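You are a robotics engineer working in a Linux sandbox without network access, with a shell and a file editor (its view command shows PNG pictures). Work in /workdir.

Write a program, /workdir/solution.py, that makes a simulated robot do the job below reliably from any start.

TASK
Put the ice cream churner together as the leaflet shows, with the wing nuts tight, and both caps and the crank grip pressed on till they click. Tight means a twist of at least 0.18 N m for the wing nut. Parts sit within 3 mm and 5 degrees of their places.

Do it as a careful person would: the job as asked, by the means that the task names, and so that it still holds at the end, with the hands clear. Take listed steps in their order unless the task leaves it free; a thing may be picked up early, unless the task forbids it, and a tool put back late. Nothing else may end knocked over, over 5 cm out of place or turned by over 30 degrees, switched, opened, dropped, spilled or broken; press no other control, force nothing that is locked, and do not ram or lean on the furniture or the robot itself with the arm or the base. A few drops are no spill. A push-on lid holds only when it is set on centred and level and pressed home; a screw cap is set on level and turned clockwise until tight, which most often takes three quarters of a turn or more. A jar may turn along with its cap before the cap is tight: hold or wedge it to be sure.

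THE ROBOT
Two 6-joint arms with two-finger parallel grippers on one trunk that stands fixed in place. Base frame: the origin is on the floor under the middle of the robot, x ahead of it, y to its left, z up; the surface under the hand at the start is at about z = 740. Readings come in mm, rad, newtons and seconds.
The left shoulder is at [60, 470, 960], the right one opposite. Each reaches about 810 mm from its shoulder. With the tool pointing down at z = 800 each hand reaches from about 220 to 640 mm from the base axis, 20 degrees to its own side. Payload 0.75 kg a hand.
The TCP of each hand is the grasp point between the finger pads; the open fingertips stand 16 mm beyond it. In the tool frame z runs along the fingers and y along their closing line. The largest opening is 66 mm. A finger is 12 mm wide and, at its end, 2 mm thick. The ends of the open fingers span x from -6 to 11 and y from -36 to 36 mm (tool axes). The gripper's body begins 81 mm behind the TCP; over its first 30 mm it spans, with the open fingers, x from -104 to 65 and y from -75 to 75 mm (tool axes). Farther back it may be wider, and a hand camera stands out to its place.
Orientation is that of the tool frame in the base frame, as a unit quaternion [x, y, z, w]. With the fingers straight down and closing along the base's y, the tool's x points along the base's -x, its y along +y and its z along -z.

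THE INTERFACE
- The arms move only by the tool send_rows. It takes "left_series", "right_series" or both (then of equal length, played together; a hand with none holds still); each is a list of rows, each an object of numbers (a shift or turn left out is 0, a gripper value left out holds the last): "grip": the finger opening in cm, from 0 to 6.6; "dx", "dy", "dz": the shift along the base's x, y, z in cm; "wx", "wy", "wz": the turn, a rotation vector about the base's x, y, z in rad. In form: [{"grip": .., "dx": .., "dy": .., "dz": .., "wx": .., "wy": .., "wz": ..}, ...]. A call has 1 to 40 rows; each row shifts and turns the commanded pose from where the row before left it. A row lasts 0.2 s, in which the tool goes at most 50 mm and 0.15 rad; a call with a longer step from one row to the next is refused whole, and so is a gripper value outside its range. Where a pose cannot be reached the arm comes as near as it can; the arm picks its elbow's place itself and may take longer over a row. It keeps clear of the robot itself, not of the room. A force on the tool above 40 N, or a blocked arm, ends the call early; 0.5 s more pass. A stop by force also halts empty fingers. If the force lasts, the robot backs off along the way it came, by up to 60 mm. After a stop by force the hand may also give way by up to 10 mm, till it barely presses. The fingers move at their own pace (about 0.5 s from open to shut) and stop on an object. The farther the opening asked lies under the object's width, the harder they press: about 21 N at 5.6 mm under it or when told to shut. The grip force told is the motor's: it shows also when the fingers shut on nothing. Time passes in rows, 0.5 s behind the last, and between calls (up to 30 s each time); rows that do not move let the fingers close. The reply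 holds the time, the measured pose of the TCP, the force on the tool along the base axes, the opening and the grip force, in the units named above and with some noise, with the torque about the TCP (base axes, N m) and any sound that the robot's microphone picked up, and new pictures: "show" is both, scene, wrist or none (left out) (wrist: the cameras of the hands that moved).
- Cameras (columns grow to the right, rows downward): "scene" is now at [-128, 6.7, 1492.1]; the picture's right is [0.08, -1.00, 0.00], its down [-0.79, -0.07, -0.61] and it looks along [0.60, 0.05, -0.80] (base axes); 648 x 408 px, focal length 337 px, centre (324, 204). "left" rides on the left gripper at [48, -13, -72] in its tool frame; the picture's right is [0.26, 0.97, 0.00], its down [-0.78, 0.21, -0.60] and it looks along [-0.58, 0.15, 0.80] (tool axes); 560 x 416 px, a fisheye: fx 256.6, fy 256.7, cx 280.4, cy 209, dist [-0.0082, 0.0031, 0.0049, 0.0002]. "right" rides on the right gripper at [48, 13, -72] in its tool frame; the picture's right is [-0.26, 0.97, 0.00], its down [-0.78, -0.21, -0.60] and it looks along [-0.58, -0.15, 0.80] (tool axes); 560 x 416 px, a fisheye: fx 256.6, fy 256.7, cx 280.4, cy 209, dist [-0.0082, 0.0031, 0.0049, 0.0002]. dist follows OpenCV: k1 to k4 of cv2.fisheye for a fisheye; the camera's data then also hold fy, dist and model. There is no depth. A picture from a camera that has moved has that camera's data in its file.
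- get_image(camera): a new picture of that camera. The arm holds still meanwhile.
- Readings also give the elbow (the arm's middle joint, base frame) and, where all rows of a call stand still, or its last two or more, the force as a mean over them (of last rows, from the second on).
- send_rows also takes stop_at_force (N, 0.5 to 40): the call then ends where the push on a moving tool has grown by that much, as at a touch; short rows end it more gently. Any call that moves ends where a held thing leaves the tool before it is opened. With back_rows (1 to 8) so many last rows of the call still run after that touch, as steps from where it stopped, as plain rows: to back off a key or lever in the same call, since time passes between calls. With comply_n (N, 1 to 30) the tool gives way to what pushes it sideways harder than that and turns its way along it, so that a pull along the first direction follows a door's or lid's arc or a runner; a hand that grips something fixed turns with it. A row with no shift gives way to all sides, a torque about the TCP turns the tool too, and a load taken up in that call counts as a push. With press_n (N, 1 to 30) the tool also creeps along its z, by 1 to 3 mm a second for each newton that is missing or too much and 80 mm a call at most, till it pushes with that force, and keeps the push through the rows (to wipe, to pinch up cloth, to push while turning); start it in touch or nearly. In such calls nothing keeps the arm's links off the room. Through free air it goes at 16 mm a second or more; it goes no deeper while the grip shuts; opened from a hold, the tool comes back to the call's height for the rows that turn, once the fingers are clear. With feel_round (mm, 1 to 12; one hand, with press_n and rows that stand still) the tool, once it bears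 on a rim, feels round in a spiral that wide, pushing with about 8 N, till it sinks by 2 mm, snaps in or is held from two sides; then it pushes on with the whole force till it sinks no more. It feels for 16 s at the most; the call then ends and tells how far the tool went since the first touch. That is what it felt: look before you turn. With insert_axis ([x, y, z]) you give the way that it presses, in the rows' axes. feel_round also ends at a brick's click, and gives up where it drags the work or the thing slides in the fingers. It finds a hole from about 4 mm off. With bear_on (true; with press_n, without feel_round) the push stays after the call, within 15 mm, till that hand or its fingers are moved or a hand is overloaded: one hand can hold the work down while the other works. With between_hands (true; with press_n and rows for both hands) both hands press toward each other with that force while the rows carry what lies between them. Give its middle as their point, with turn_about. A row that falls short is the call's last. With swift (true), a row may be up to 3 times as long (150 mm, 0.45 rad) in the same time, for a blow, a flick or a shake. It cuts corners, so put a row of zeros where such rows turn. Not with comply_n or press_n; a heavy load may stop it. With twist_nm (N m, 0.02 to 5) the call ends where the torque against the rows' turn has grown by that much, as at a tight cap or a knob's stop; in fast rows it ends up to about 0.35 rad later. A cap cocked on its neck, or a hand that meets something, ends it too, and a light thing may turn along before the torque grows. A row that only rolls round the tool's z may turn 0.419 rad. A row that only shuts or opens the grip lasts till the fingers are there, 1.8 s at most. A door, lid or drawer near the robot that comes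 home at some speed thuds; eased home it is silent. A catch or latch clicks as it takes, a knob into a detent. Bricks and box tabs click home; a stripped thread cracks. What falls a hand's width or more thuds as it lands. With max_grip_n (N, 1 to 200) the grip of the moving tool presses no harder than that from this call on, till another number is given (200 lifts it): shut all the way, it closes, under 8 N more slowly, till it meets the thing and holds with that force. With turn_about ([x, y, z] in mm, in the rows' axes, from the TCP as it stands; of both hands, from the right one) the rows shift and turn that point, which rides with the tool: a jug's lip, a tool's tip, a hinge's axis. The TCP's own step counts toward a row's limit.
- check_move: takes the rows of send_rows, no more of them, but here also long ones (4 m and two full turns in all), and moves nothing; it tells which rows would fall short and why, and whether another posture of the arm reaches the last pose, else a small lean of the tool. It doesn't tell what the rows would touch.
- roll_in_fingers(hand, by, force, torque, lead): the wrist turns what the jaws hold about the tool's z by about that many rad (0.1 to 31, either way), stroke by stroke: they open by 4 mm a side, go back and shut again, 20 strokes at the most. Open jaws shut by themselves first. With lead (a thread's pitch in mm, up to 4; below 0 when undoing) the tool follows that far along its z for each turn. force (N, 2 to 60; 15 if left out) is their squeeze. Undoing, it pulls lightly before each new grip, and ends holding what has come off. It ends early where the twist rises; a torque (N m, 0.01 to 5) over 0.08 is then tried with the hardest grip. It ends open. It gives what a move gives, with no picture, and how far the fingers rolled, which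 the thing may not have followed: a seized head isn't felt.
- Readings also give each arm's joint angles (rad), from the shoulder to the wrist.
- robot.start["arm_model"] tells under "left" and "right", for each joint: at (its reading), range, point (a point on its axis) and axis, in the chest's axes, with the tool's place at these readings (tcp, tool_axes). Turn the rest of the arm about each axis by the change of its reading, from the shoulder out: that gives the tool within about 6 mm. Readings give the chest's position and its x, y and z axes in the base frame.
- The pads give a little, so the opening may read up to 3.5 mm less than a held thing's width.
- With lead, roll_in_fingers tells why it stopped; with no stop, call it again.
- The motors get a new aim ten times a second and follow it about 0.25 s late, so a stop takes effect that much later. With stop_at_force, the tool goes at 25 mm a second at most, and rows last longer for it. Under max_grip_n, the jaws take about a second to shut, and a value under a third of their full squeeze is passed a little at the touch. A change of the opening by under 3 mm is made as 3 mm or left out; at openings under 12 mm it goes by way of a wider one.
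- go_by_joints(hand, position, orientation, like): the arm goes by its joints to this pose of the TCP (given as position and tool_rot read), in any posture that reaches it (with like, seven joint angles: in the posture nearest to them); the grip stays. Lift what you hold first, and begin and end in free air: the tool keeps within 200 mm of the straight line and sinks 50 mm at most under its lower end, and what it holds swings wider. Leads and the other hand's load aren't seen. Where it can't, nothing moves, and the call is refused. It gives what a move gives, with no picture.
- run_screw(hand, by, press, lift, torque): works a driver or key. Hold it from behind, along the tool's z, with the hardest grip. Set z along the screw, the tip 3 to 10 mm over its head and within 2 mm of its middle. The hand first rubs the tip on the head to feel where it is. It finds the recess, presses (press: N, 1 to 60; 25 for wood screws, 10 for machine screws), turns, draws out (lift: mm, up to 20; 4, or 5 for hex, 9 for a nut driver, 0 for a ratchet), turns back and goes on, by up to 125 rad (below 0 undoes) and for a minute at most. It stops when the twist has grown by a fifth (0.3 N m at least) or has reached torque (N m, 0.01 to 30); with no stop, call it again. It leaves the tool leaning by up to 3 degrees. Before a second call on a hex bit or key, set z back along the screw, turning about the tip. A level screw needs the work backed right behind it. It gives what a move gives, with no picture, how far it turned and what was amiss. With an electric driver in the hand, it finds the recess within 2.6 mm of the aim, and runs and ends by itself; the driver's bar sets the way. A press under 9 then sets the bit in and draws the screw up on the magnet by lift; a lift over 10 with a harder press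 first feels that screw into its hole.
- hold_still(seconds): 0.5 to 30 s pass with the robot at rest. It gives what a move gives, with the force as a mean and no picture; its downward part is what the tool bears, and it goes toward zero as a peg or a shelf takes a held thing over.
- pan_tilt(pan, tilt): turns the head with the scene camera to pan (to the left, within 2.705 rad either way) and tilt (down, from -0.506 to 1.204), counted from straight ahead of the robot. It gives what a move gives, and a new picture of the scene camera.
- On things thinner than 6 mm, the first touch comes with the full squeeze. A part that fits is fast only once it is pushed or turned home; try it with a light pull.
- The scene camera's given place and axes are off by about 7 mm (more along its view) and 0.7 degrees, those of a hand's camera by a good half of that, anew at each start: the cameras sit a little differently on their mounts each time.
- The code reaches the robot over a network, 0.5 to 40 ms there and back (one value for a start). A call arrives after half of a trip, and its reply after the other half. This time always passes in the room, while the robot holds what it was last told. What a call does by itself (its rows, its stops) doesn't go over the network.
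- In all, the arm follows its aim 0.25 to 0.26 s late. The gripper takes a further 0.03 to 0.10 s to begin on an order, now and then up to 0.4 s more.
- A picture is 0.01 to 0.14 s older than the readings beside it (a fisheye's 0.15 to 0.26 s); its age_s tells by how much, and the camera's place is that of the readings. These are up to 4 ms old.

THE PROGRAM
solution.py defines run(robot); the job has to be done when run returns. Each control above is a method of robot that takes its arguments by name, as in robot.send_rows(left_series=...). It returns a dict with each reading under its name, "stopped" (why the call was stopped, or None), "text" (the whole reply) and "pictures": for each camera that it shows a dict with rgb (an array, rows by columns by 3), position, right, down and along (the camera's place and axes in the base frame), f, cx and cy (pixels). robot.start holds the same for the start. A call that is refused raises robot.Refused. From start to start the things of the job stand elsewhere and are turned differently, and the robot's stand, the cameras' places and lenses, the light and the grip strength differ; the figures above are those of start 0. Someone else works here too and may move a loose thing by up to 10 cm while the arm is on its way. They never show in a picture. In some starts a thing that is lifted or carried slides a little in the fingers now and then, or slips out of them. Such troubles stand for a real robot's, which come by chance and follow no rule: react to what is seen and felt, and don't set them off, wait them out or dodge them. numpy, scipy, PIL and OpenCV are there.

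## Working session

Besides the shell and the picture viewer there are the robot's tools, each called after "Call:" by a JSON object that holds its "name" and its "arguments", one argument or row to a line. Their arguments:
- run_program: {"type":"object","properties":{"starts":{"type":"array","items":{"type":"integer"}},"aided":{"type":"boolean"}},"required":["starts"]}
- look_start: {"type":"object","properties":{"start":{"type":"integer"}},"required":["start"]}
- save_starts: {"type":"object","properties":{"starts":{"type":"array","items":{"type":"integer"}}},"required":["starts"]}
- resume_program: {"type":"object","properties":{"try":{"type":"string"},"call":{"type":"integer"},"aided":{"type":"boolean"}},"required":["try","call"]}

Start 0 reads:
t: 0.0
left_position: [358.5, 216.0, 1055.5]
left_tool_rot: [0.002, 1.0, 0.007, -0.008]
left_wrist_force: [0.4, 0.3, -0.1]
left_moment: [0.02, 0.03, 0.01]
left_opening: 65.9
left_grip_force: 0.1
left_joint angles: [0.705, 0.124, 0.0, 1.431, 0.0, 1.609, 0.702]
left_elbow: [133.0, 408.0, 1250.0]
right_position: [337.1, -102.9, 979.0]
right_tool_rot: [-0.002, 1.0, -0.009, -0.007]
right_wrist_force: [1.3, -0.4, 0.6]
right_moment: [0.02, 0.04, -0.03]
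right_opening: 65.9
right_grip_force: 0.1
right_joint angles: [0.925, 0.38, 0.0, 1.316, 0.0, 1.468, 0.92]
right_elbow: [160.0, -337.1, 1216.0]
chest position: [0.1, 0.1, 960.1]
chest axes: [[1.0, -0.0002, 0.0], [0.0002, 1.0, 0.0], [0.0, 0.0, 1.0]]
head pan, tilt: [0.084, 0.92]
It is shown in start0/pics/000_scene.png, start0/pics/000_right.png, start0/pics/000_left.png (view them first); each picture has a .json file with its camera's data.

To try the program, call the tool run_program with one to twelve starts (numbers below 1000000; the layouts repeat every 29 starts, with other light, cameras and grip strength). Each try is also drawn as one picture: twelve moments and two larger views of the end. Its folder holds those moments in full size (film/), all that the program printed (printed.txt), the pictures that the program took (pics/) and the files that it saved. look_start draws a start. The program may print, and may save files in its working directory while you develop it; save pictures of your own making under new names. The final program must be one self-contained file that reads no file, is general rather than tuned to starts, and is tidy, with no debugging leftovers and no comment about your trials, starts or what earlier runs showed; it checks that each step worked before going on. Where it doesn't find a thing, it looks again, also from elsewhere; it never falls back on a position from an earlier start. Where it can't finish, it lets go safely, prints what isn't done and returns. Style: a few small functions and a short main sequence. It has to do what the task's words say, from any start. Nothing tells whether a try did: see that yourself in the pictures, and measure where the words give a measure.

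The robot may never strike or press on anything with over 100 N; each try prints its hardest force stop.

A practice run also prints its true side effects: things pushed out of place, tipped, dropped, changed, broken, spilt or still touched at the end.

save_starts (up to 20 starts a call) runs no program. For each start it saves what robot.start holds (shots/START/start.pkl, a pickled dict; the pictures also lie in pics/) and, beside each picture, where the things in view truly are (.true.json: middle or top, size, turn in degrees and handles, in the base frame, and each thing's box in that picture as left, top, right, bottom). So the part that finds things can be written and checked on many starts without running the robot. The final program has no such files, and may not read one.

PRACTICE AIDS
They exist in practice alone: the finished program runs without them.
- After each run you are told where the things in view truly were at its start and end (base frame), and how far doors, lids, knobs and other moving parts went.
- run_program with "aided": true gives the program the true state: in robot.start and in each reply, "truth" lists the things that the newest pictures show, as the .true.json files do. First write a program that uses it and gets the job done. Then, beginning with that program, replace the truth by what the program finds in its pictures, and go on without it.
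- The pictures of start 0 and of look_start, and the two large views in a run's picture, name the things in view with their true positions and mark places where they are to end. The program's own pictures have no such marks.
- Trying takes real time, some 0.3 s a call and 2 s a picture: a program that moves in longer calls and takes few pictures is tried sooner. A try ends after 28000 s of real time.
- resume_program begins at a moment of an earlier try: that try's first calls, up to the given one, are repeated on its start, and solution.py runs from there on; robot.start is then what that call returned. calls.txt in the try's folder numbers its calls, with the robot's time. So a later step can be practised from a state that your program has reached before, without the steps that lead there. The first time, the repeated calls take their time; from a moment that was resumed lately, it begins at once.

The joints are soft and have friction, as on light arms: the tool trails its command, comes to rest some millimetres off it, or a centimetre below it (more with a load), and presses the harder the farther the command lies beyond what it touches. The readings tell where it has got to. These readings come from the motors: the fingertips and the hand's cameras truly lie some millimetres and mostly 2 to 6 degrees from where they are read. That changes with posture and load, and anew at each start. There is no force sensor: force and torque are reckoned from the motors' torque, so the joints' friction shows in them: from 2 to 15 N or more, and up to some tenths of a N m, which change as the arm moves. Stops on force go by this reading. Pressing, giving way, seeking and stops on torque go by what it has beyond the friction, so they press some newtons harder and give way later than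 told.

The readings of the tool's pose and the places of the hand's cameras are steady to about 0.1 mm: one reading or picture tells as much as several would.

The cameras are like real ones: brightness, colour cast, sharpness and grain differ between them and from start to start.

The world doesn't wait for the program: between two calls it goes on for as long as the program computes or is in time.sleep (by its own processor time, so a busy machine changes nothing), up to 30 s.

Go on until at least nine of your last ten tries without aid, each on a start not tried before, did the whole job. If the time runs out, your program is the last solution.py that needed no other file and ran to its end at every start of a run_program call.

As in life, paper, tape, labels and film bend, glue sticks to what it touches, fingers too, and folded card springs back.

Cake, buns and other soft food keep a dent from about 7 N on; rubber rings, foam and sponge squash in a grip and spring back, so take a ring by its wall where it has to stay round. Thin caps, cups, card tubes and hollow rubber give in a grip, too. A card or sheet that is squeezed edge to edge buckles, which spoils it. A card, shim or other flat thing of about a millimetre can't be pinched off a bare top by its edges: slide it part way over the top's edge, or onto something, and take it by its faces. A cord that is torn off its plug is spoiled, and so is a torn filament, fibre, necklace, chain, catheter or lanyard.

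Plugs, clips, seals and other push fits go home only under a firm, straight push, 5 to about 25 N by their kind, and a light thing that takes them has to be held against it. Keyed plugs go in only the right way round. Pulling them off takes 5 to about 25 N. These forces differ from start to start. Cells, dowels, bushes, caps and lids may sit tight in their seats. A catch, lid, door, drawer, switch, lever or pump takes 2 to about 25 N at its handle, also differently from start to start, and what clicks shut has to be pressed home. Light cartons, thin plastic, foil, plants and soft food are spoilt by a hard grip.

```bash
cd /workdir; ls -laR . | head -60; nproc; free -g; python3 -c "import cv2, numpy, scipy; print(cv2.__version__, numpy.__version__, scipy.__version__)"; python3 --version
```

```text
.:
total 16
drwxr-xr-x  4 agent agent 4096 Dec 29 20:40 .
drwxr-xr-x 22 root  root  4096 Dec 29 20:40 ..
drwxr-xr-x  2 agent agent 4096 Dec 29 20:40 pics
drwxr-xr-x  3 agent agent 4096 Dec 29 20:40 start0

./pics:
total 8
drwxr-xr-x 2 agent agent 4096 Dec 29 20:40 .
drwxr-xr-x 4 agent agent 4096 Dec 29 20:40 ..

./start0:
total 12
drwxr-xr-x 3 agent agent 4096 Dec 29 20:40 .
drwxr-xr-x 4 agent agent 4096 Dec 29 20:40 ..
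drwxr-xr-x 2 agent agent 4096 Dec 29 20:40 pics

./start0/pics:
total 1108
drwxr-xr-x 2 agent agent   4096 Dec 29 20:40 .
drwxr-xr-x 3 agent agent   4096 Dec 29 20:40 ..
-rw-r--r-- 1 agent agent    272 Jan  1  1970 000_left.json
-rw-r--r-- 1 agent agent 354787 Jan  1  1970 000_left.png
-rw-r--r-- 1 agent agent    273 Jan  1  1970 000_right.json
-rw-r--r-- 1 agent agent 331748 Jan  1  1970 000_right.png
-rw-r--r-- 1 agent agent    194 Jan  1  1970 000_scene.json
-rw-r--r-- 1 agent agent 423243 Jan  1  1970 000_scene.png
2
               total        used        free      shared  buff/cache   available
Mem:               3           0           3           0           0           3
Swap:              0           0           0
4.12.0 2.3.5 1.16.1
Python 3.13.15
```

View /workdir/start0/pics/000_scene.png

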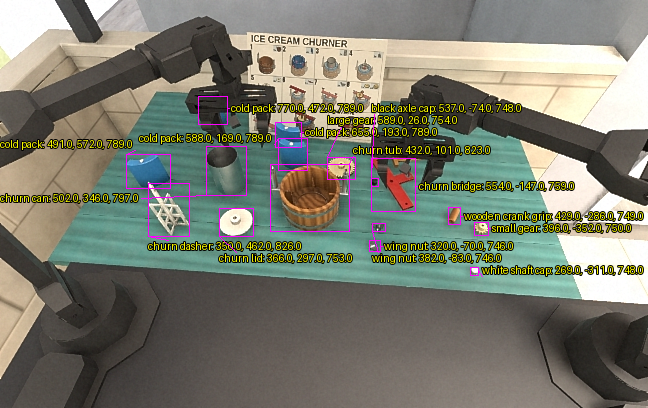

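View /workdir/start0/pics/000_right.png

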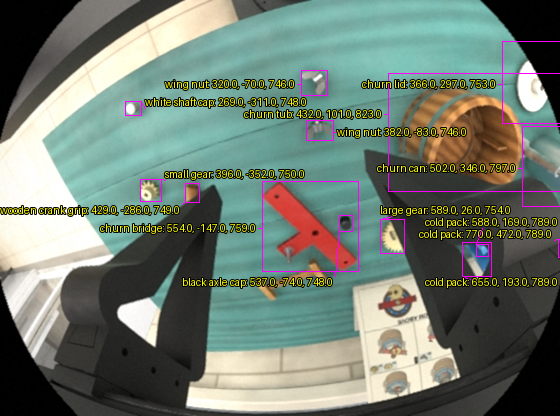

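View /workdir/start0/pics/000_left.png

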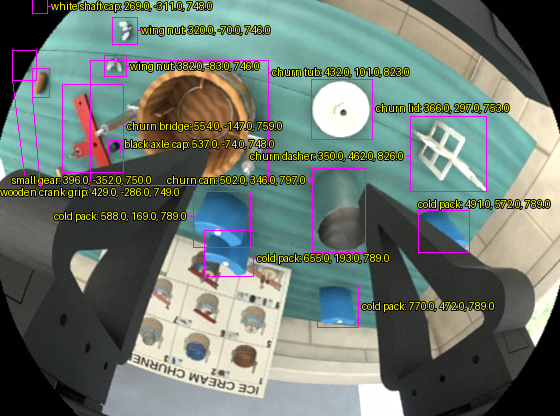

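Call:
{"name": "save_starts", "arguments": {
  "starts": [0,1,2,3,4,5,6,7,8,9,10,11,12,13,14,15,16,17,18,19]
}}

```text
shots/0: start.pkl, pics/000_scene.true.json, pics/000_right.true.json, pics/000_left.true.json
shots/1: start.pkl, pics/000_scene.true.json, pics/000_right.true.json, pics/000_left.true.json
shots/2: start.pkl, pics/000_scene.true.json, pics/000_right.true.json, pics/000_left.true.json
shots/3: start.pkl, pics/000_scene.true.json, pics/000_right.true.json, pics/000_left.true.json
shots/4: start.pkl, pics/000_scene.true.json, pics/000_right.true.json, pics/000_left.true.json
shots/5: start.pkl, pics/000_scene.true.json, pics/000_right.true.json, pics/000_left.true.json
shots/6: start.pkl, pics/000_scene.true.json, pics/000_right.true.json, pics/000_left.true.json
shots/7: start.pkl, pics/000_scene.true.json, pics/000_right.true.json, pics/000_left.true.json
shots/8: start.pkl, pics/000_scene.true.json, pics/000_right.true.json, pics/000_left.true.json
shots/9: start.pkl, pics/000_scene.true.json, pics/000_right.true.json, pics/000_left.true.json
shots/10: start.pkl, pics/000_scene.true.json, pics/000_right.true.json, pics/000_left.true.json
shots/11: start.pkl, pics/000_scene.true.json, pics/000_right.true.json, pics/000_left.true.json
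shots/12: start.pkl, pics/000_scene.true.json, pics/000_right.true.json, pics/000_left.true.json
shots/13: start.pkl, pics/000_scene.true.json, pics/000_right.true.json, pics/000_left.true.json
shots/14: start.pkl, pics/000_scene.true.json, pics/000_right.true.json, pics/000_left.true.json
shots/15: start.pkl, pics/000_scene.true.json, pics/000_right.true.json, pics/000_left.true.json
shots/16: start.pkl, pics/000_scene.true.json, pics/000_right.true.json, pics/000_left.true.json
shots/17: start.pkl, pics/000_scene.true.json, pics/000_right.true.json, pics/000_left.true.json
shots/18: start.pkl, pics/000_scene.true.json, pics/000_right.true.json, pics/000_left.true.json
shots/19: start.pkl, pics/000_scene.true.json, pics/000_right.true.json, pics/000_left.true.json
```

Call:
{"name": "look_start", "arguments": {
  "start": 1
}}

```text
t: 0.0
left_position: [308.8, 735.3, 1069.0]
left_tool_rot: [-0.002, 1.0, -0.01, -0.01]
left_wrist_force: [-0.3, 1.2, 0.1]
left_moment: [-0.02, 0.02, 0.01]
left_opening: 66.1
left_grip_force: 0.0
left_joint angles: [-0.817, 0.031, 0.0, 1.503, -0.002, 1.634, -0.813]
left_elbow: [106.9, 520.1, 1258.0]
right_position: [340.4, -88.5, 979.9]
right_tool_rot: [-0.003, 1.0, -0.009, -0.005]
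right_wrist_force: [-0.5, -0.1, -0.5]
right_moment: [0.01, -0.02, -0.02]
right_opening: 66.1
right_grip_force: 0.1
right_joint angles: [0.937, 0.429, 0.0, 1.236, 0.0, 1.497, 0.93]
right_elbow: [165.9, -326.0, 1208.1]
chest position: [0.0, 0.0, 960.0]
chest axes: [[1.0, 0.0, 0.0], [0.0, 1.0, 0.0], [0.0, 0.0, 1.0]]
head pan, tilt: [0.0, 0.932]
pictures: runs/002_start1/pics/000_scene.png, runs/002_start1/pics/000_right.png, runs/002_start1/pics/000_left.png
```

```bash
cd /workdir; ls -R shots/0; cat shots/0/pics/000_scene.true.json; echo; cat shots/0/pics/000_scene.json; cat shots/0/pics/000_left.json; python3 -c "
import pickle
d=pickle.load(open('shots/0/start.pkl','rb'))
for k,v in d.items():
    if k=='pictures':
        for c,p in v.items(): print(c,{a:(b if a!='rgb' else b.shape) for a,b in p.items()})
    else: print(k,repr(v))
"
```

```text
shots/0:
pics
start.pkl

shots/0/pics:
000_left.json
000_left.png
000_left.true.json
000_right.json
000_right.png
000_right.true.json
000_scene.json
000_scene.png
000_scene.true.json
{"time_s": 0.0, "things": [{"name": "churn tub", "centre": [432.0, 101.0, 823.0], "size": [200.0, 156.0, 166.0], "yaw": -90.0, "tilt": 0, "foot_top_z": [740.0, 906.0], "box": [270, 164, 349, 231]}, {"name": "cold pack", "centre": [655.0, 193.0, 789.0], "size": [31.0, 84.0, 99.0], "yaw": 162.0, "tilt": 0, "foot_top_z": [740.0, 839.0], "box": [275, 122, 301, 147]}, {"name": "cold pack", "centre": [770.0, 472.0, 789.0], "size": [31.0, 84.0, 99.0], "yaw": -169.0, "tilt": 0, "foot_top_z": [740.0, 839.0], "box": [198, 96, 227, 124]}, {"name": "cold pack", "centre": [491.0, 572.0, 789.0], "size": [31.0, 84.0, 99.0], "yaw": -153.0, "tilt": 0, "foot_top_z": [740.0, 839.0], "box": [126, 154, 170, 188]}, {"name": "cold pack", "centre": [588.0, 169.0, 789.0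], "size": [31.0, 84.0, 99.0], "yaw": 170.0, "tilt": 0, "foot_top_z": [740.0, 839.0], "box": [278, 138, 307, 170]}, {"name": "churn can", "centre": [502.0, 346.0, 797.0], "size": [84.0, 84.0, 115.0], "yaw": -82.0, "tilt": 0, "foot_top_z": [740.0, 855.0], "box": [206, 146, 246, 195]}, {"name": "churn dasher", "centre": [350.0, 462.0, 826.0], "size": [76.0, 76.0, 172.0], "yaw": 91.0, "tilt": 0, "foot_top_z": [740.0, 912.0], "box": [148, 183, 189, 236]}, {"name": "churn lid", "centre": [366.0, 297.0, 753.0], "size": [88.0, 88.0, 26.0], "yaw": 64.0, "tilt": 0, "foot_top_z": [740.0, 766.0], "box": [219, 208, 253, 236]}, {"name": "churn bridge", "centre": [554.0, -147.0, 759.0], "size": [206.0, 87.0, 38.0], "yaw": 25.0, "tilt": 0, "foot_top_z": [740.0, 778.0], "box": [371, 158, 415, 211]}, {"name": "small gear", "centre": [396.0, -352.0, 750.0], "size": [34.0, 34.0, 20.0], "yaw": -146.0, "tilt": 0, "foot_top_z": [740.0, 760.0], "box": [474, 222, 488, 235]}, {"name": "large gear", "centre": [589.0, 26.0, 754.0], "size": [84.0, 84.0, 28.0], "yaw": -114.0, "tilt": 0, "foot_top_z": [740.0, 768.0], "box": [327, 157, 355, 179]}, {"name": "wing nut", "centre": [320.0, -70.0, 746.0], "size": [34.0, 15.0, 20.0], "yaw": 26.0, "tilt": 97, "foot_top_z": [738.0, 755.0], "box": [369, 240, 380, 251]}, {"name": "wing nut", "centre": [382.0, -83.0, 746.0], "size": [34.0, 15.0, 20.0], "yaw": 90.0, "tilt": 97, "foot_top_z": [738.0, 755.0], "box": [372, 223, 385, 231]}, {"name": "white shaft cap", "centre": [269.0, -311.0, 748.0], "size": [15.0, 15.0, 16.0], "yaw": 175.0, "tilt": 0, "foot_top_z": [740.0, 756.0], "box": [470, 267, 478, 275]}, {"name": "black axle cap", "centre": [537.0, -74.0, 748.0], "size": [18.0, 18.0, 16.0], "yaw": -143.0, "tilt": 0, "foot_top_z": [740.0, 756.0], "box": [371,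 178, 378, 186]}, {"name": "wooden crank grip", "centre": [429.0, -286.0, 749.0], "size": [19.0, 19.0, 45.0], "yaw": 154.0, "tilt": 90, "foot_top_z": [740.0, 759.0], "box": [448, 207, 460, 224]}]}
{"position": [-128.0, 6.7, 1492.1], "right": [0.0837, -0.9965, 0.0], "down": [-0.793, -0.0666, -0.6056], "along": [0.6034, 0.0507, -0.7958], "f": 336.9, "cx": 324.0, "cy": 204.0, "age_s": 0.032}{"position": [311.9, 202.3, 1128.1], "right": [-0.2517, 0.9676, 0.0198], "down": [0.7863, 0.1926, 0.5871], "along": [0.5643, 0.1633, -0.8093], "f": 256.6, "cx": 280.4, "cy": 209.0, "fy": 256.7, "dist": [-0.0082, 0.0031, 0.0049, 0.0002], "model": "fisheye", "age_s": 0.243}stopped None
text 't: 0.0\nleft_position: [358.5, 216.0, 1055.5]\nleft_tool_rot: [0.002, 1.0, 0.007, -0.008]\nleft_wrist_force: [0.4, 0.3, -0.1]\nleft_moment: [0.02, 0.03, 0.01]\nleft_opening: 65.9\nleft_grip_force: 0.1\nleft_joint angles: [0.705, 0.124, 0.0, 1.431, 0.0, 1.609, 0.702]\nleft_elbow: [133.0, 408.0, 1250.0]\nright_position: [337.1, -102.9, 979.0]\nright_tool_rot: [-0.002, 1.0, -0.009, -0.007]\nright_wrist_force: [1.3, -0.4, 0.6]\nright_moment: [0.02, 0.04, -0.03]\nright_opening: 65.9\nright_grip_force: 0.1\nright_joint angles: [0.925, 0.38, 0.0, 1.316, 0.0, 1.468, 0.92]\nright_elbow: [160.0, -337.1, 1216.0]\nchest position: [0.1, 0.1, 960.1]\nchest axes: [[1.0, -0.0002, 0.0], [0.0002, 1.0, 0.0], [0.0, 0.0, 1.0]]\nhead pan, tilt: [0.084, 0.92]'
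t 0.0
left_position [358.5, 216.0, 1055.5]
left_tool_rot [0.002, 1.0, 0.007, -0.008]
left_wrist_force [0.4, 0.3, -0.1]
left_moment [0.02, 0.03, 0.01]
left_opening 65.9
left_grip_force 0.1
left_joint angles [0.705, 0.124, 0.0, 1.431, 0.0, 1.609, 0.702]
left_elbow [133.0, 408.0, 1250.0]
right_position [337.1, -102.9, 979.0]
right_tool_rot [-0.002, 1.0, -0.009, -0.007]
right_wrist_force [1.3, -0.4, 0.6]
right_moment [0.02, 0.04, -0.03]
right_opening 65.9
right_grip_force 0.1
right_joint angles [0.925, 0.38, 0.0, 1.316, 0.0, 1.468, 0.92]
right_elbow [160.0, -337.1, 1216.0]
chest position [0.1, 0.1, 960.1]
chest axes [[1.0, -0.0002, 0.0], [0.0002, 1.0, 0.0], [0.0, 0.0, 1.0]]
head pan, tilt [0.084, 0.92]
scene {'position': array([-128. ,    6.7, 1492.1]), 'right': array([ 0.0837, -0.9965,  0.    ]), 'down': array([-0.793 , -0.0666, -0.6056]), 'along': array([ 0.6034,  0.0507, -0.7958]), 'f': 336.9, 'cx': 324.0, 'cy': 204.0, 'age_s': 0.032, 'rgb': (408, 648, 3)}
right {'position': array([ 289.8,  -89.3, 1051.3]), 'right': array([ 0.2542,  0.967 , -0.0184]), 'down': array([ 0.7839, -0.1948,  0.5896]), 'along': array([ 0.5666, -0.1643, -0.8074]), 'f': 256.6, 'cx': 280.4, 'cy': 209.0, 'fy': 256.7, 'dist': array([-0.0082,  0.0031,  0.0049,  0.0002]), 'model': 'fisheye', 'age_s': 0.229, 'rgb': (416, 560, 3)}
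left {'position': array([ 311.9,  202.3, 1128.1]), 'right': array([-0.2517,  0.9676,  0.0198]), 'down': array([0.7863, 0.1926, 0.5871]), 'along': array([ 0.5643,  0.1633, -0.8093]), 'f': 256.6, 'cx': 280.4, 'cy': 209.0, 'fy': 256.7, 'dist': array([-0.0082,  0.0031,  0.0049,  0.0002]), 'model': 'fisheye', 'age_s': 0.243, 'rgb': (416, 560, 3)}
arm_model {'left': {'at': [0.70511, 0.12444, 0.0, 1.43082, -0.00017, 1.60867, 0.7011], 'range': [[-3.05433, 3.05433], [-1.81514, 1.22173], [0.0, 0.0], [0.03491, 3.10669], [-3.05433, 3.05433], [-1.8326, 2.19911], [-3.05433, 3.05433]], 'point': [[60.0, 470.0, -48.0], [60.0, 470.0, 0.0], [60.0, 470.0, 0.0], [133.4, 407.6, 290.3], [285.7, 278.0, 293.4], [361.8, 213.2, 295.0], [360.0, 214.7, 190.2]], 'axis': [[0.0, 0.0, -1.0], [0.6481, 0.7616, 0.0], [0.0, 0.0, 0.0], [0.6481, 0.7616, 0.0], [-0.7615, 0.648, -0.0156], [0.6481, 0.7616, 0.0001], [0.017, -0.0146, 0.9998]], 'slides': [False, False, False, False, False, False, False], 'tcp': [358.5, 216.1, 95.3], 'tool_axes': [[-0.9999, 0.003, 0.0162], [0.0033, 0.9999, 0.0146], [-0.0162, 0.0146, -0.9998]]}, 'right': {'at': [0.92415, 0.38013, 0.0, 1.31668, 0.0007, 1.46695, 0.92031], 'range': [[-3.05433, 3.05433], [-1.81514, 1.22173], [0.0, 0.0], [0.03491, 3.10669], [-3.05433, 3.05433], [-1.8326, 2.19911], [-3.05433, 3.05433]], 'point': [[60.0, -470.0, -48.1], [60.0, -470.0, 0.0], [60.0, -470.0, 0.0], [160.4, -337.0, 256.5], [279.9, -178.7, 231.4], [339.7, -99.5, 218.8], [338.2, -101.3, 114.1]], 'axis': [[0.0, 0.0, 1.0], [-0.7981, 0.6025, 0.0], [0.0, 0.0, 0.0], [-0.7981, 0.6025, 0.0], [0.5977, 0.7918, -0.1256], [-0.7981, 0.6025, 0.0007], [-0.0139, -0.0173, -0.9998]], 'slides': [False, False, False, False, False, False, False], 'tcp': [337.0, -102.9, 19.1], 'tool_axes': [[-0.9999, -0.0028, 0.0131],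 [-0.0031, 0.9998, -0.0172], [-0.0131, -0.0173, -0.9998]]}}
```

View /workdir/runs/002_start1/pics/000_scene.png

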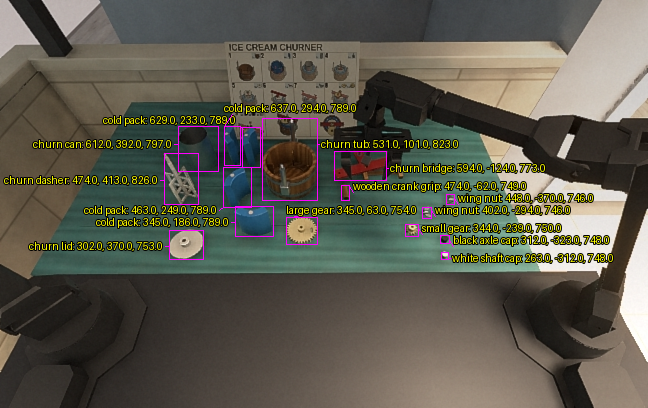

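Call:
{"name": "save_starts", "arguments": {
  "starts": [20,21,22,23,24,25,26,27,28]
}}

```text
shots/20: start.pkl, pics/000_scene.true.json, pics/000_right.true.json, pics/000_left.true.json
shots/21: start.pkl, pics/000_scene.true.json, pics/000_right.true.json, pics/000_left.true.json
shots/22: start.pkl, pics/000_scene.true.json, pics/000_right.true.json, pics/000_left.true.json
shots/23: start.pkl, pics/000_scene.true.json, pics/000_right.true.json, pics/000_left.true.json
shots/24: start.pkl, pics/000_scene.true.json, pics/000_right.true.json, pics/000_left.true.json
shots/25: start.pkl, pics/000_scene.true.json, pics/000_right.true.json, pics/000_left.true.json
shots/26: start.pkl, pics/000_scene.true.json, pics/000_right.true.json, pics/000_left.true.json
shots/27: start.pkl, pics/000_scene.true.json, pics/000_right.true.json, pics/000_left.true.json
shots/28: start.pkl, pics/000_scene.true.json, pics/000_right.true.json, pics/000_left.true.json
```

```bash
cd /workdir; cat > tab.py <<'E'
import json,collections,pickle
import numpy as np
allt=collections.defaultdict(list)
for s in range(29):
    th={}
    for c in ['scene','left','right']:
        for t in json.load(open(f'shots/{s}/pics/000_{c}.true.json'))['things']:
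            th[(t['name'],tuple(t['centre']))]=t
    for (n,c),t in th.items(): allt[n].append((s,t))
for n,l in allt.items():
    print(n,len(l))
    for s,t in l:
        print('  ',s,[int(x) for x in t['centre']],[int(x) for x in t['size']],int(t['yaw']),t['tilt'],[int(x) for x in t['foot_top_z']], {k:v for k,v in t.items() if k not in('name','centre','size','yaw','tilt','foot_top_z','box')} or '') if n in('churn tub','churn bridge','churn dasher','churn can') else None
    C=np.array([t['centre'] for s,t in l]); print('  range',C.min(0),C.max(0), set(tuple(t['size']) for s,t in l), collections.Counter(t['tilt'] for s,t in l))
for s in range(29):
    d=pickle.load(open(f'shots/{s}/start.pkl','rb')); print(s,d['left_position'],d['right_position'],d['head pan, tilt'],d['chest position'],d['pictures']['scene']['f'],d['pictures']['left']['f'])
E
python3 tab.py
```

```text
churn tub 29
   0 [432, 101, 823] [200, 156, 166] -90 0 [740, 906] 
   1 [531, 101, 823] [200, 156, 166] -5 0 [740, 906] 
   2 [547, 116, 823] [200, 156, 166] 19 0 [740, 906] 
   3 [445, -30, 823] [200, 156, 166] -89 0 [740, 906] 
   4 [487, -202, 823] [200, 156, 166] -90 0 [740, 906] 
   5 [325, 117, 823] [200, 156, 166] -166 0 [740, 906] 
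   6 [442, 51, 823] [200, 156, 166] -92 0 [740, 906] 
   7 [414, 119, 823] [200, 156, 166] -110 0 [740, 906] 
   8 [421, 41, 823] [200, 156, 166] 179 0 [740, 906] 
   9 [432, -54, 823] [200, 156, 166] -87 0 [740, 906] 
   10 [437, -128, 823] [200, 156, 166] -90 0 [740, 906] 
   11 [436, 220, 823] [200, 156, 166] -91 0 [740, 906] 
   12 [428, 1, 823] [200, 156, 166] -81 0 [740, 906] 
   13 [585, 30, 823] [200, 156, 166] 179 0 [740, 906] 
   14 [436, 6, 823] [200, 156, 166] -86 0 [740, 906] 
   15 [591, 63, 823] [200, 156, 166] -6 0 [740, 906] 
   16 [296, -3, 823] [200, 156, 166] 127 0 [740, 906] 
   17 [358, 58, 823] [200, 156, 166] 4 0 [740, 906] 
   18 [638, 144, 823] [200, 156, 166] 89 0 [740, 906] 
   19 [367, 142, 823] [200, 156, 166] 151 0 [740, 906] 
   20 [634, 103, 823] [200, 156, 166] -99 0 [740, 906] 
   21 [433, 73, 823] [200, 156, 166] -168 0 [740, 906] 
   22 [436, 49, 823] [200, 156, 166] -89 0 [740, 906] 
   23 [489, 90, 823] [200, 156, 166] 84 0 [740, 906] 
   24 [582, 50, 823] [200, 156, 166] -163 0 [740, 906] 
   25 [532, 3, 823] [200, 156, 166] 123 0 [740, 906] 
   26 [504, -17, 823] [200, 156, 166] 25 0 [740, 906] 
   27 [316, 111, 823] [200, 156, 166] 16 0 [740, 906] 
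   28 [484, -51, 823] [200, 156, 166] -15 0 [740, 906] 
  range [ 296. -202.  823.] [638. 220. 823.] {(200.0, 156.0, 166.0)} Counter({0: 29})
cold pack 116
  range [248. -36. 789.] [770. 723. 789.] {(31.0, 84.0, 99.0)} Counter({0: 116})
churn can 29
   0 [502, 346, 797] [84, 84, 115] -82 0 [740, 855] 
   1 [612, 392, 797] [84, 84, 115] 139 0 [740, 855] 
   2 [455, 523, 797] [84, 84, 115] 147 0 [740, 855] 
   3 [466, 315, 797] [84, 84, 115] -102 0 [740, 855] 
   4 [358, 71, 797] [84, 84, 115] -54 0 [740, 855] 
   5 [395, 439, 797] [84, 84, 115] 8 0 [740, 855] 
   6 [351, 497, 797] [84, 84, 115] 4 0 [740, 855] 
   7 [473, 502, 797] [84, 84, 115] -95 0 [740, 855] 
   8 [480, 548, 797] [84, 84, 115] 169 0 [740, 855] 
   9 [337, 398, 797] [84, 84, 115] -14 0 [740, 855] 
   10 [472, 188, 797] [84, 84, 115] 167 0 [740, 855] 
   11 [302, 451, 797] [84, 84, 115] -173 0 [740, 855] 
   12 [272, 267, 797] [84, 84, 115] -88 0 [740, 855] 
   13 [420, 506, 797] [84, 84, 115] 48 0 [740, 855] 
   14 [474, 315, 797] [84, 84, 115] -157 0 [740, 855] 
   15 [444, 444, 797] [84, 84, 115] 16 0 [740, 855] 
   16 [405, 395, 797] [84, 84, 115] -62 0 [740, 855] 
   17 [448, 412, 797] [84, 84, 115] -84 0 [740, 855] 
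   18 [548, 414, 797] [84, 84, 115] 83 0 [740, 855] 
   19 [393, 516, 797] [84, 84, 115] -95 0 [740, 855] 
   20 [447, 411, 797] [84, 84, 115] 48 0 [740, 855] 
   21 [641, 505, 797] [84, 84, 115] -158 0 [740, 855] 
   22 [406, 473, 797] [84, 84, 115] -88 0 [740, 855] 
   23 [315, 49, 797] [84, 84, 115] 173 0 [740, 855] 
   24 [547, 477, 797] [84, 84, 115] 59 0 [740, 855] 
   25 [516, 204, 797] [84, 84, 115] 78 0 [740, 855] 
   26 [380, 513, 797] [84, 84, 115] 138 0 [740, 855] 
   27 [351, 451, 797] [84, 84, 115] -92 0 [740, 855] 
   28 [384, 373, 797] [84, 84, 115] -79 0 [740, 855] 
  range [272.  49. 797.] [641. 548. 797.] {(84.0, 84.0, 115.0)} Counter({0: 29})
churn dasher 29
   0 [350, 462, 826] [76, 76, 172] 91 0 [740, 912] 
   1 [474, 413, 826] [76, 76, 172] 74 0 [740, 912] 
   2 [340, 195, 826] [76, 76, 172] 167 0 [740, 912] 
   3 [602, -60, 826] [76, 76, 172] 44 0 [740, 912] 
   4 [679, -166, 826] [76, 76, 172] -112 0 [740, 912] 
   5 [246, 289, 826] [76, 76, 172] 177 0 [740, 912] 
   6 [594, 87, 826] [76, 76, 172] 158 0 [740, 912] 
   7 [349, 542, 826] [76, 76, 172] 97 0 [740, 912] 
   8 [450, 205, 826] [76, 76, 172] -69 0 [740, 912] 
   9 [575, 129, 826] [76, 76, 172] 163 0 [740, 912] 
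   10 [430, 72, 826] [76, 76, 172] 104 0 [740, 912] 
   11 [485, 395, 826] [76, 76, 172] 12 0 [740, 912] 
   12 [313, 406, 826] [76, 76, 172] -71 0 [740, 912] 
   13 [629, 358, 826] [76, 76, 172] 135 0 [740, 912] 
   14 [449, 181, 826] [76, 76, 172] 119 0 [740, 912] 
   15 [649, 237, 826] [76, 76, 172] 92 0 [740, 912] 
   16 [363, 236, 826] [76, 76, 172] 54 0 [740, 912] 
   17 [592, 120, 826] [76, 76, 172] 171 0 [740, 912] 
   18 [461, 212, 826] [76, 76, 172] 133 0 [740, 912] 
   19 [476, 394, 826] [76, 76, 172] -84 0 [740, 912] 
   20 [633, 308, 826] [76, 76, 172] -38 0 [740, 912] 
   21 [523, 295, 826] [76, 76, 172] -117 0 [740, 912] 
   22 [304, 343, 826] [76, 76, 172] -10 0 [740, 912] 
   23 [405, 285, 826] [76, 76, 172] 169 0 [740, 912] 
   24 [413, 285, 826] [76, 76, 172] 20 0 [740, 912] 
   25 [349, -50, 826] [76, 76, 172] 0 0 [740, 912] 
   26 [583, 357, 826] [76, 76, 172] -68 0 [740, 912] 
   27 [548, 196, 826] [76, 76, 172] 159 0 [740, 912] 
   28 [399, 202, 826] [76, 76, 172] 50 0 [740, 912] 
  range [ 246. -166.  826.] [679. 542. 826.] {(76.0, 76.0, 172.0)} Counter({0: 29})
churn lid 29
  range [222. -91. 753.] [588. 487. 753.] {(88.0, 88.0, 26.0)} Counter({0: 29})
churn bridge 29
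   0 [554, -147, 759] [206, 87, 38] 25 0 [740, 778] 
   1 [594, -124, 773] [206, 87, 38] 108 0 [754, 792] 
   2 [592, -180, 773] [206, 87, 38] 84 0 [754, 792] 
   3 [537, -271, 768] [206, 87, 38] 104 12 [738, 798] 
   4 [542, -516, 768] [206, 87, 38] 176 7 [740, 795] 
   5 [472, -157, 773] [206, 87, 38] -83 0 [754, 792] 
   6 [558, -171, 773] [206, 87, 38] 41 0 [754, 792] 
   7 [596, -139, 767] [206, 87, 38] -153 6 [736, 798] 
   8 [616, -294, 766] [206, 87, 38] -20 9 [733, 799] 
   9 [475, -367, 759] [206, 87, 38] 93 0 [740, 778] 
   10 [477, -554, 759] [206, 87, 38] -3 0 [740, 778] 
   11 [592, 186, 759] [206, 87, 38] -93 0 [740, 778] 
   12 [542, -240, 768] [206, 87, 38] -93 5 [740, 795] 
   13 [660, -177, 768] [206, 87, 38] -55 7 [737, 799] 
   14 [576, -395, 767] [206, 87, 38] -50 7 [736, 798] 
   15 [726, -216, 771] [206, 87, 38] -74 9 [740, 801] 
   16 [530, -334, 774] [206, 87, 38] -108 9 [740, 809] 
   17 [598, -220, 759] [206, 87, 38] 84 0 [740, 778] 
   18 [643, -110, 772] [206, 87, 38] -75 7 [740, 803] 
   19 [536, -214, 773] [206, 87, 38] 90 0 [754, 792] 
   20 [631, -296, 759] [206, 87, 38] -95 0 [740, 778] 
   21 [625, -231, 774] [206, 87, 38] 119 8 [740, 808] 
   22 [626, -212, 771] [206, 87, 38] -113 7 [740, 802] 
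   23 [563, -317, 759] [206, 87, 38] 0 0 [740, 778] 
   24 [572, -298, 770] [206, 87, 38] 59 10 [734, 807] 
   25 [660, -310, 759] [206, 87, 38] 93 0 [740, 778] 
   26 [609, -321, 759] [206, 87, 38] -102 0 [740, 778] 
   27 [539, -237, 771] [206, 87, 38] -42 7 [740, 803] 
   28 [524, -304, 772] [206, 87, 38] -179 20 [740, 805] 
  range [ 472. -554.  759.] [726. 186. 774.] {(206.0, 87.0, 38.0)} Counter({0: 14, 7: 6, 9: 3, 12: 1, 6: 1, 5: 1, 8: 1, 10: 1, 20: 1})
small gear 28
  range [ 223. -433.  750.] [637. 170. 750.] {(34.0, 34.0, 20.0)} Counter({0: 28})
large gear 29
  range [ 233. -673.  754.] [627.  63. 754.] {(84.0, 84.0, 28.0)} Counter({0: 29})
wing nut 57
  range [ 211. -615.  746.] [609. 146. 746.] {(34.0, 15.0, 20.0)} Counter({97: 57})
white shaft cap 29
  range [ 197. -522.  748.] [653.  26. 748.] {(15.0, 15.0, 16.0)} Counter({0: 29})
black axle cap 29
  range [ 233. -421.  748.] [572.  92. 748.] {(18.0, 18.0, 16.0)} Counter({0: 29})
wooden crank grip 29
  range [ 217. -490.  749.] [631. 115. 749.] {(19.0, 19.0, 45.0)} Counter({90: 29})
wooden rest 2
  range [ 524. -253.  747.] [ 655. -147.  747.] {(122.0, 60.0, 14.0)} Counter({0: 2})
0 [358.5, 216.0, 1055.5] [337.1, -102.9, 979.0] [0.084, 0.92] [0.1, 0.1, 960.1] 336.9 256.6
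1 [308.8, 735.3, 1069.0] [340.4, -88.5, 979.9] [0.0, 0.932] [0.0, 0.0, 960.0] 317.0 256.6
2 [305.9, 179.3, 1065.4] [280.7, -64.8, 1041.6] [0.012, 0.805] [0.0, -0.0, 960.0] 328.9 256.6
3 [344.5, 74.4, 979.4] [393.4, -318.3, 1066.5] [0.028, 0.866] [-0.1, -0.2, 959.9] 326.9 256.6
4 [284.7, 52.5, 1049.7] [437.3, -364.7, 1060.9] [-0.15, 0.899] [-0.1, 0.0, 959.8] 305.0 256.6
5 [444.8, 373.3, 1006.7] [350.7, -14.2, 977.8] [0.075, 0.906] [-0.2, 0.2, 960.1] 330.6 256.6
6 [309.5, 171.7, 1108.8] [279.0, -75.1, 1060.5] [0.286, 0.855] [-0.1, -0.0, 960.1] 269.1 256.6
7 [384.5, 314.4, 1055.5] [350.9, -4.0, 978.1] [0.243, 0.808] [0.1, -0.0, 960.0] 254.3 256.6
8 [320.9, 721.8, 1044.8] [274.3, -89.3, 1052.9] [0.129, 0.986] [0.1, 0.1, 960.0] 325.9 256.6
9 [336.2, 108.0, 980.0] [312.2, -167.1, 1085.6] [0.168, 0.777] [0.2, 0.0, 960.0] 280.3 256.6
10 [285.5, 45.2, 1052.8] [308.6, -173.3, 1099.4] [-0.113, 0.97] [0.2, 0.1, 960.2] 330.0 256.6
11 [405.5, 402.7, 1109.5] [347.6, -52.7, 978.8] [0.4, 0.826] [0.1, 0.0, 960.0] 248.7 256.6
12 [354.2, 222.6, 1059.0] [342.4, -78.0, 979.0] [-0.061, 0.766] [0.1, 0.0, 959.8] 274.3 256.6
13 [326.9, 135.7, 1053.3] [312.4, -164.5, 1050.1] [0.063, 0.808] [0.0, -0.1, 960.1] 299.6 256.6
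14 [327.0, 134.4, 1003.2] [352.4, -225.8, 1080.1] [-0.18, 1.077] [-0.0, 0.0, 959.8] 286.0 256.6
15 [309.4, 173.4, 1109.6] [335.3, -106.9, 980.3] [0.103, 0.956] [0.1, -0.0, 960.0] 333.3 256.6
16 [284.8, 49.1, 1063.6] [347.3, -232.3, 1060.5] [0.145, 0.974] [-0.0, 0.1, 960.0] 291.1 256.6
17 [328.6, 129.8, 1051.0] [334.3, -110.9, 1005.9] [-0.038, 0.894] [0.2, 0.1, 960.1] 246.8 256.6
18 [263.7, 120.1, 1068.6] [335.9, -107.5, 1040.1] [0.0, 0.778] [0.1, 0.0, 960.0] 304.1 256.6
19 [367.2, 198.8, 1007.7] [279.8, -69.4, 1046.2] [0.272, 1.014] [0.0, 0.0, 960.0] 295.8 256.6
20 [307.8, 175.8, 1065.7] [335.7, -105.8, 980.3] [0.257, 0.984] [0.1, -0.2, 959.8] 278.7 256.6
21 [351.8, 227.0, 1055.5] [274.5, -89.2, 1066.4] [0.169, 0.841] [0.1, -0.0, 960.1] 270.9 256.6
22 [321.9, 146.8, 1047.0] [273.8, -92.2, 1050.4] [0.065, 0.745] [-0.0, -0.0, 960.0] 260.6 256.6
23 [367.9, 197.5, 1001.1] [342.8, -81.8, 1015.0] [0.215, 0.784] [-0.1, 0.1, 960.0] 244.3 256.6
24 [359.0, 215.3, 1062.4] [339.6, -91.3, 979.6] [-0.094, 0.944] [0.0, -0.1, 960.1] 264.9 256.6
25 [346.7, 65.4, 1015.6] [369.8, -193.0, 1007.3] [-0.04, 0.962] [0.1, -0.1, 960.0] 255.1 256.6
26 [311.4, 168.2, 1059.7] [326.8, -133.5, 1054.8] [0.23, 0.958] [-0.0, 0.1, 959.9] 254.8 256.6
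27 [308.9, 172.2, 1057.9] [343.2, -76.7, 979.7] [0.063, 0.962] [0.1, -0.1, 959.9] 294.3 256.6
28 [329.2, 127.5, 979.9] [350.2, -227.6, 1043.1] [-0.134, 1.04] [0.1, 0.0, 960.1] 286.5 256.6
```

```bash
cd /workdir; mkdir -p tmp; cat > mont.py <<'E'
import sys,cv2,numpy as np
# usage: mont.py out cols scale files...
out,cols,sc=sys.argv[1],int(sys.argv[2]),float(sys.argv[3])
ims=[cv2.imread(f) for f in sys.argv[4:]]
h=max(i.shape[0] for i in ims);w=max(i.shape[1] for i in ims)
rows=(len(ims)+cols-1)//cols
M=np.zeros((rows*h,cols*w,3),np.uint8)
for k,i in enumerate(ims):
    r,c=divmod(k,cols);M[r*h:r*h+i.shape[0],c*w:c*w+i.shape[1]]=i
    cv2.putText(M,sys.argv[4+k][-22:-4],(c*w+4,r*h+14),0,0.45,(0,255,255),1)
cv2.imwrite(out,cv2.resize(M,None,fx=sc,fy=sc,interpolation=cv2.INTER_CUBIC if sc>1 else cv2.INTER_AREA))
E
python3 mont.py tmp/a.png 3 1 shots/{2,3,4,5,6,7,8,9,10}/pics/000_scene.png
```

```text
(no output)
```

View /workdir/tmp/a.png

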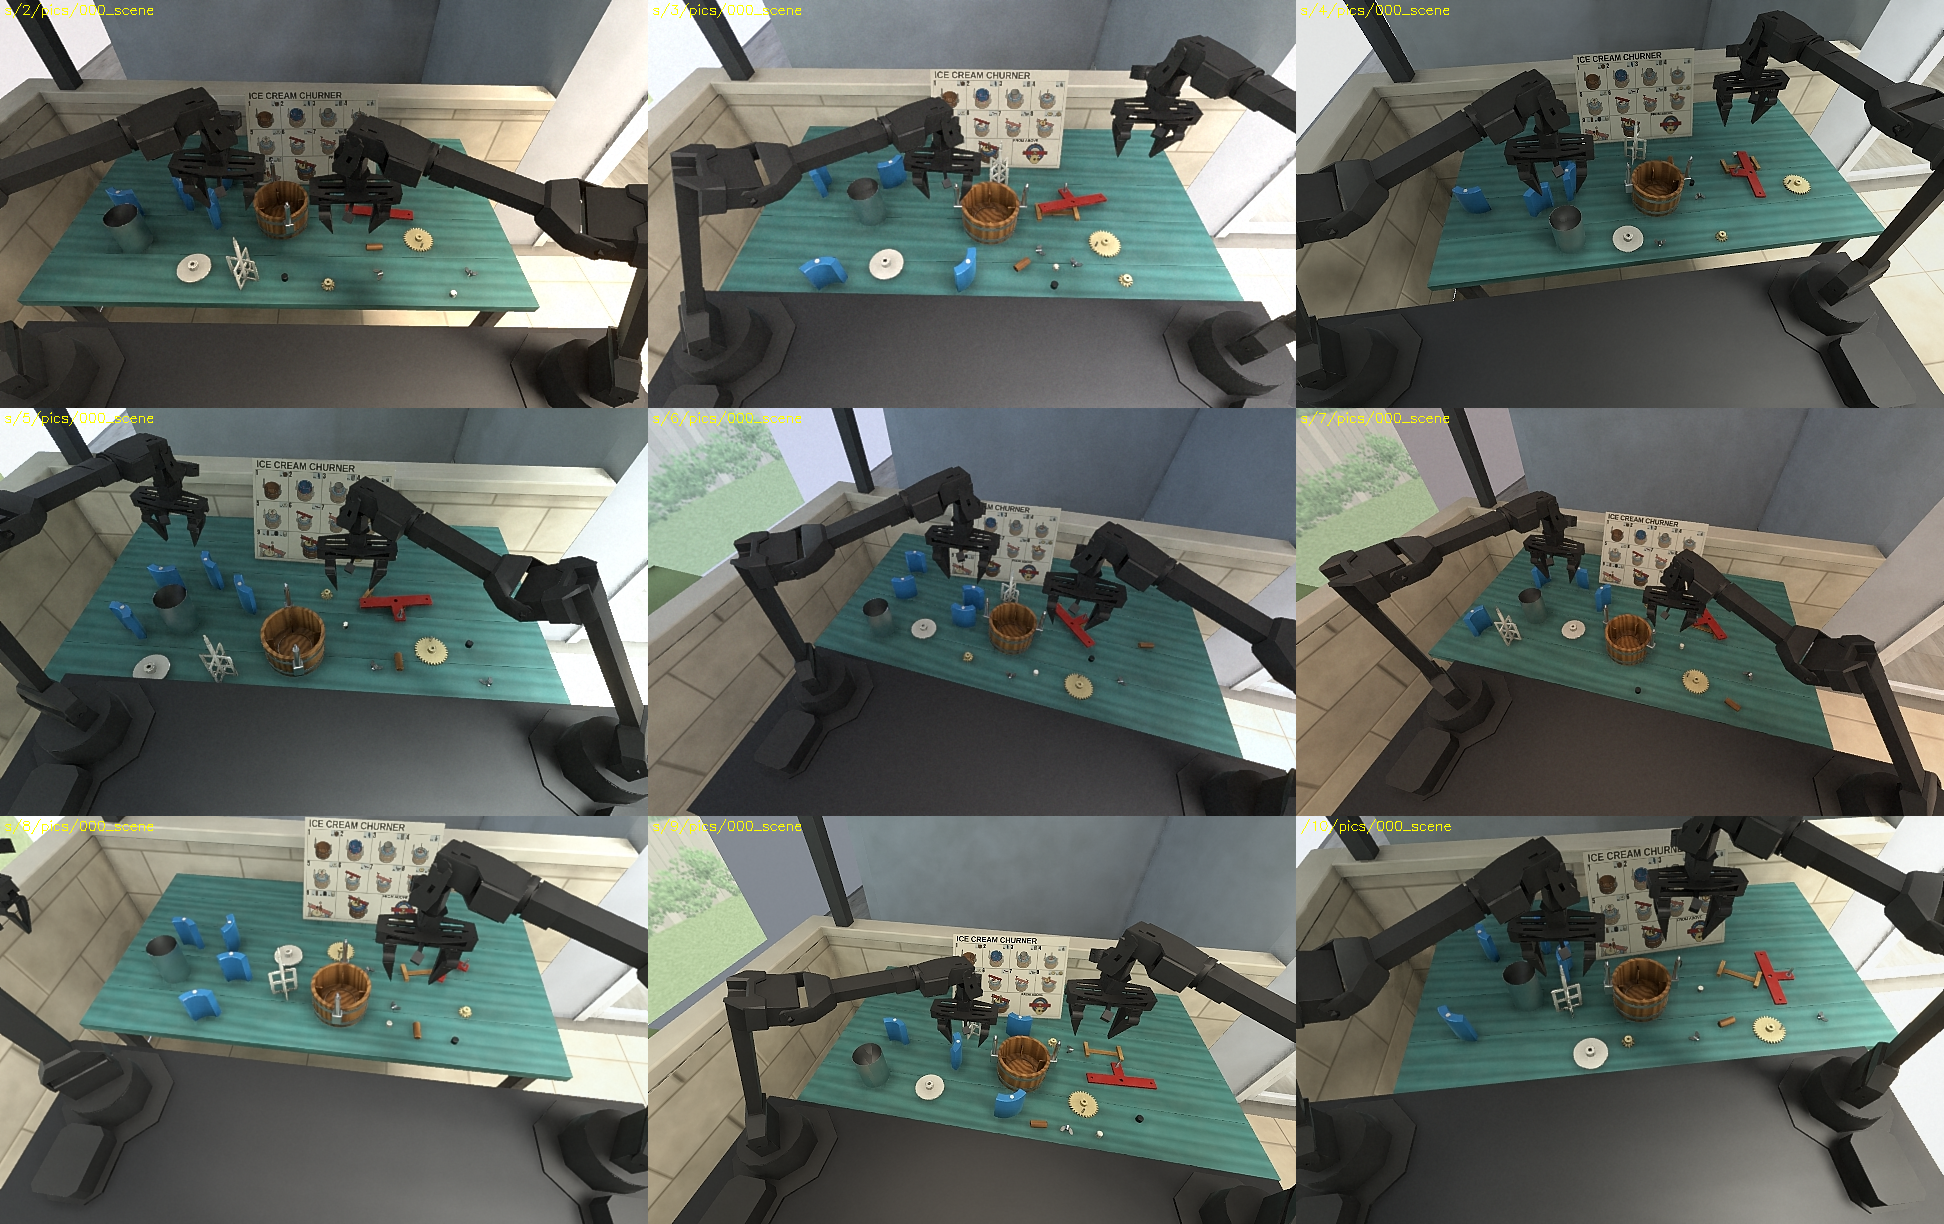

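```bash
cd /workdir; cat > solution.py <<'E'
import numpy as np, pickle
from scipy.spatial.transform import Rotation as Rot
DOWN=Rot.from_quat([0,1,0,0])
def run(robot):
    st=robot.start
    print([a for a in dir(robot) if not a.startswith('_')])
    print(st.get('truth'))
    state={'r':st}
    def pose(h):
        r=state['r'];return np.array(r[h+'_position']),Rot.from_quat(r[h+'_tool_rot'])
    def go(h,p,R,grip=None,show=None,**kw):
        p0,R0=pose(h)
        d=np.array(p)-p0; w=(R*R0.inv()).as_rotvec()
        n=int(max(1,np.ceil(np.linalg.norm(d)/40),np.ceil(np.linalg.norm(w)/0.13)))
        row=dict(dx=d[0]/n/10,dy=d[1]/n/10,dz=d[2]/n/10,wx=w[0]/n,wy=w[1]/n,wz=w[2]/n)
        if grip is not None: row['grip']=grip/10
        a={h+'_series':[row]*n}
        if show:a['show']=show
        state['r']=robot.send_rows(**a,**kw)
        print('go',p,'->',state['r']['text'])
    go('left',[330,520,1080],DOWN)
    go('right',[330,-520,1080],DOWN,show='both')
    go('right',[560,0,1080],Rot.from_rotvec([0,-0.7,0])*DOWN,show='both')
    go('right',[650,20,1020],Rot.from_rotvec([0,-0.8,0])*DOWN,show='both')
    go('right',[680,60,950],Rot.from_rotvec([0,-0.9,0])*DOWN,show='both')
    r=robot.hold_still(seconds=1)
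    print(r['text'])
E
python3 - <<'E'
import json,numpy as np
c=json.load(open('/workdir/shots/0/pics/000_scene.json'))
def ray(u,v): return np.array(c['along'])+np.array(c['right'])*(u-c['cx'])/c['f']+np.array(c['down'])*(v-c['cy'])/c['f']
for u,v in [(380,140),(255,135),(160,92),(575,300),(35,262)]:
    r=ray(u,v);print(np.array(c['position'])+r*(740-c['position'][2])/r[2])
E
```

```text
[ 720.43987143 -106.30774835  740.        ]
[710.19902682 307.23188038 740.        ]
[917.37577744 712.56573772 740.        ]
[ 213.57330191 -545.27728141  740.        ]
[202.1328825  753.78163997 740.        ]
```

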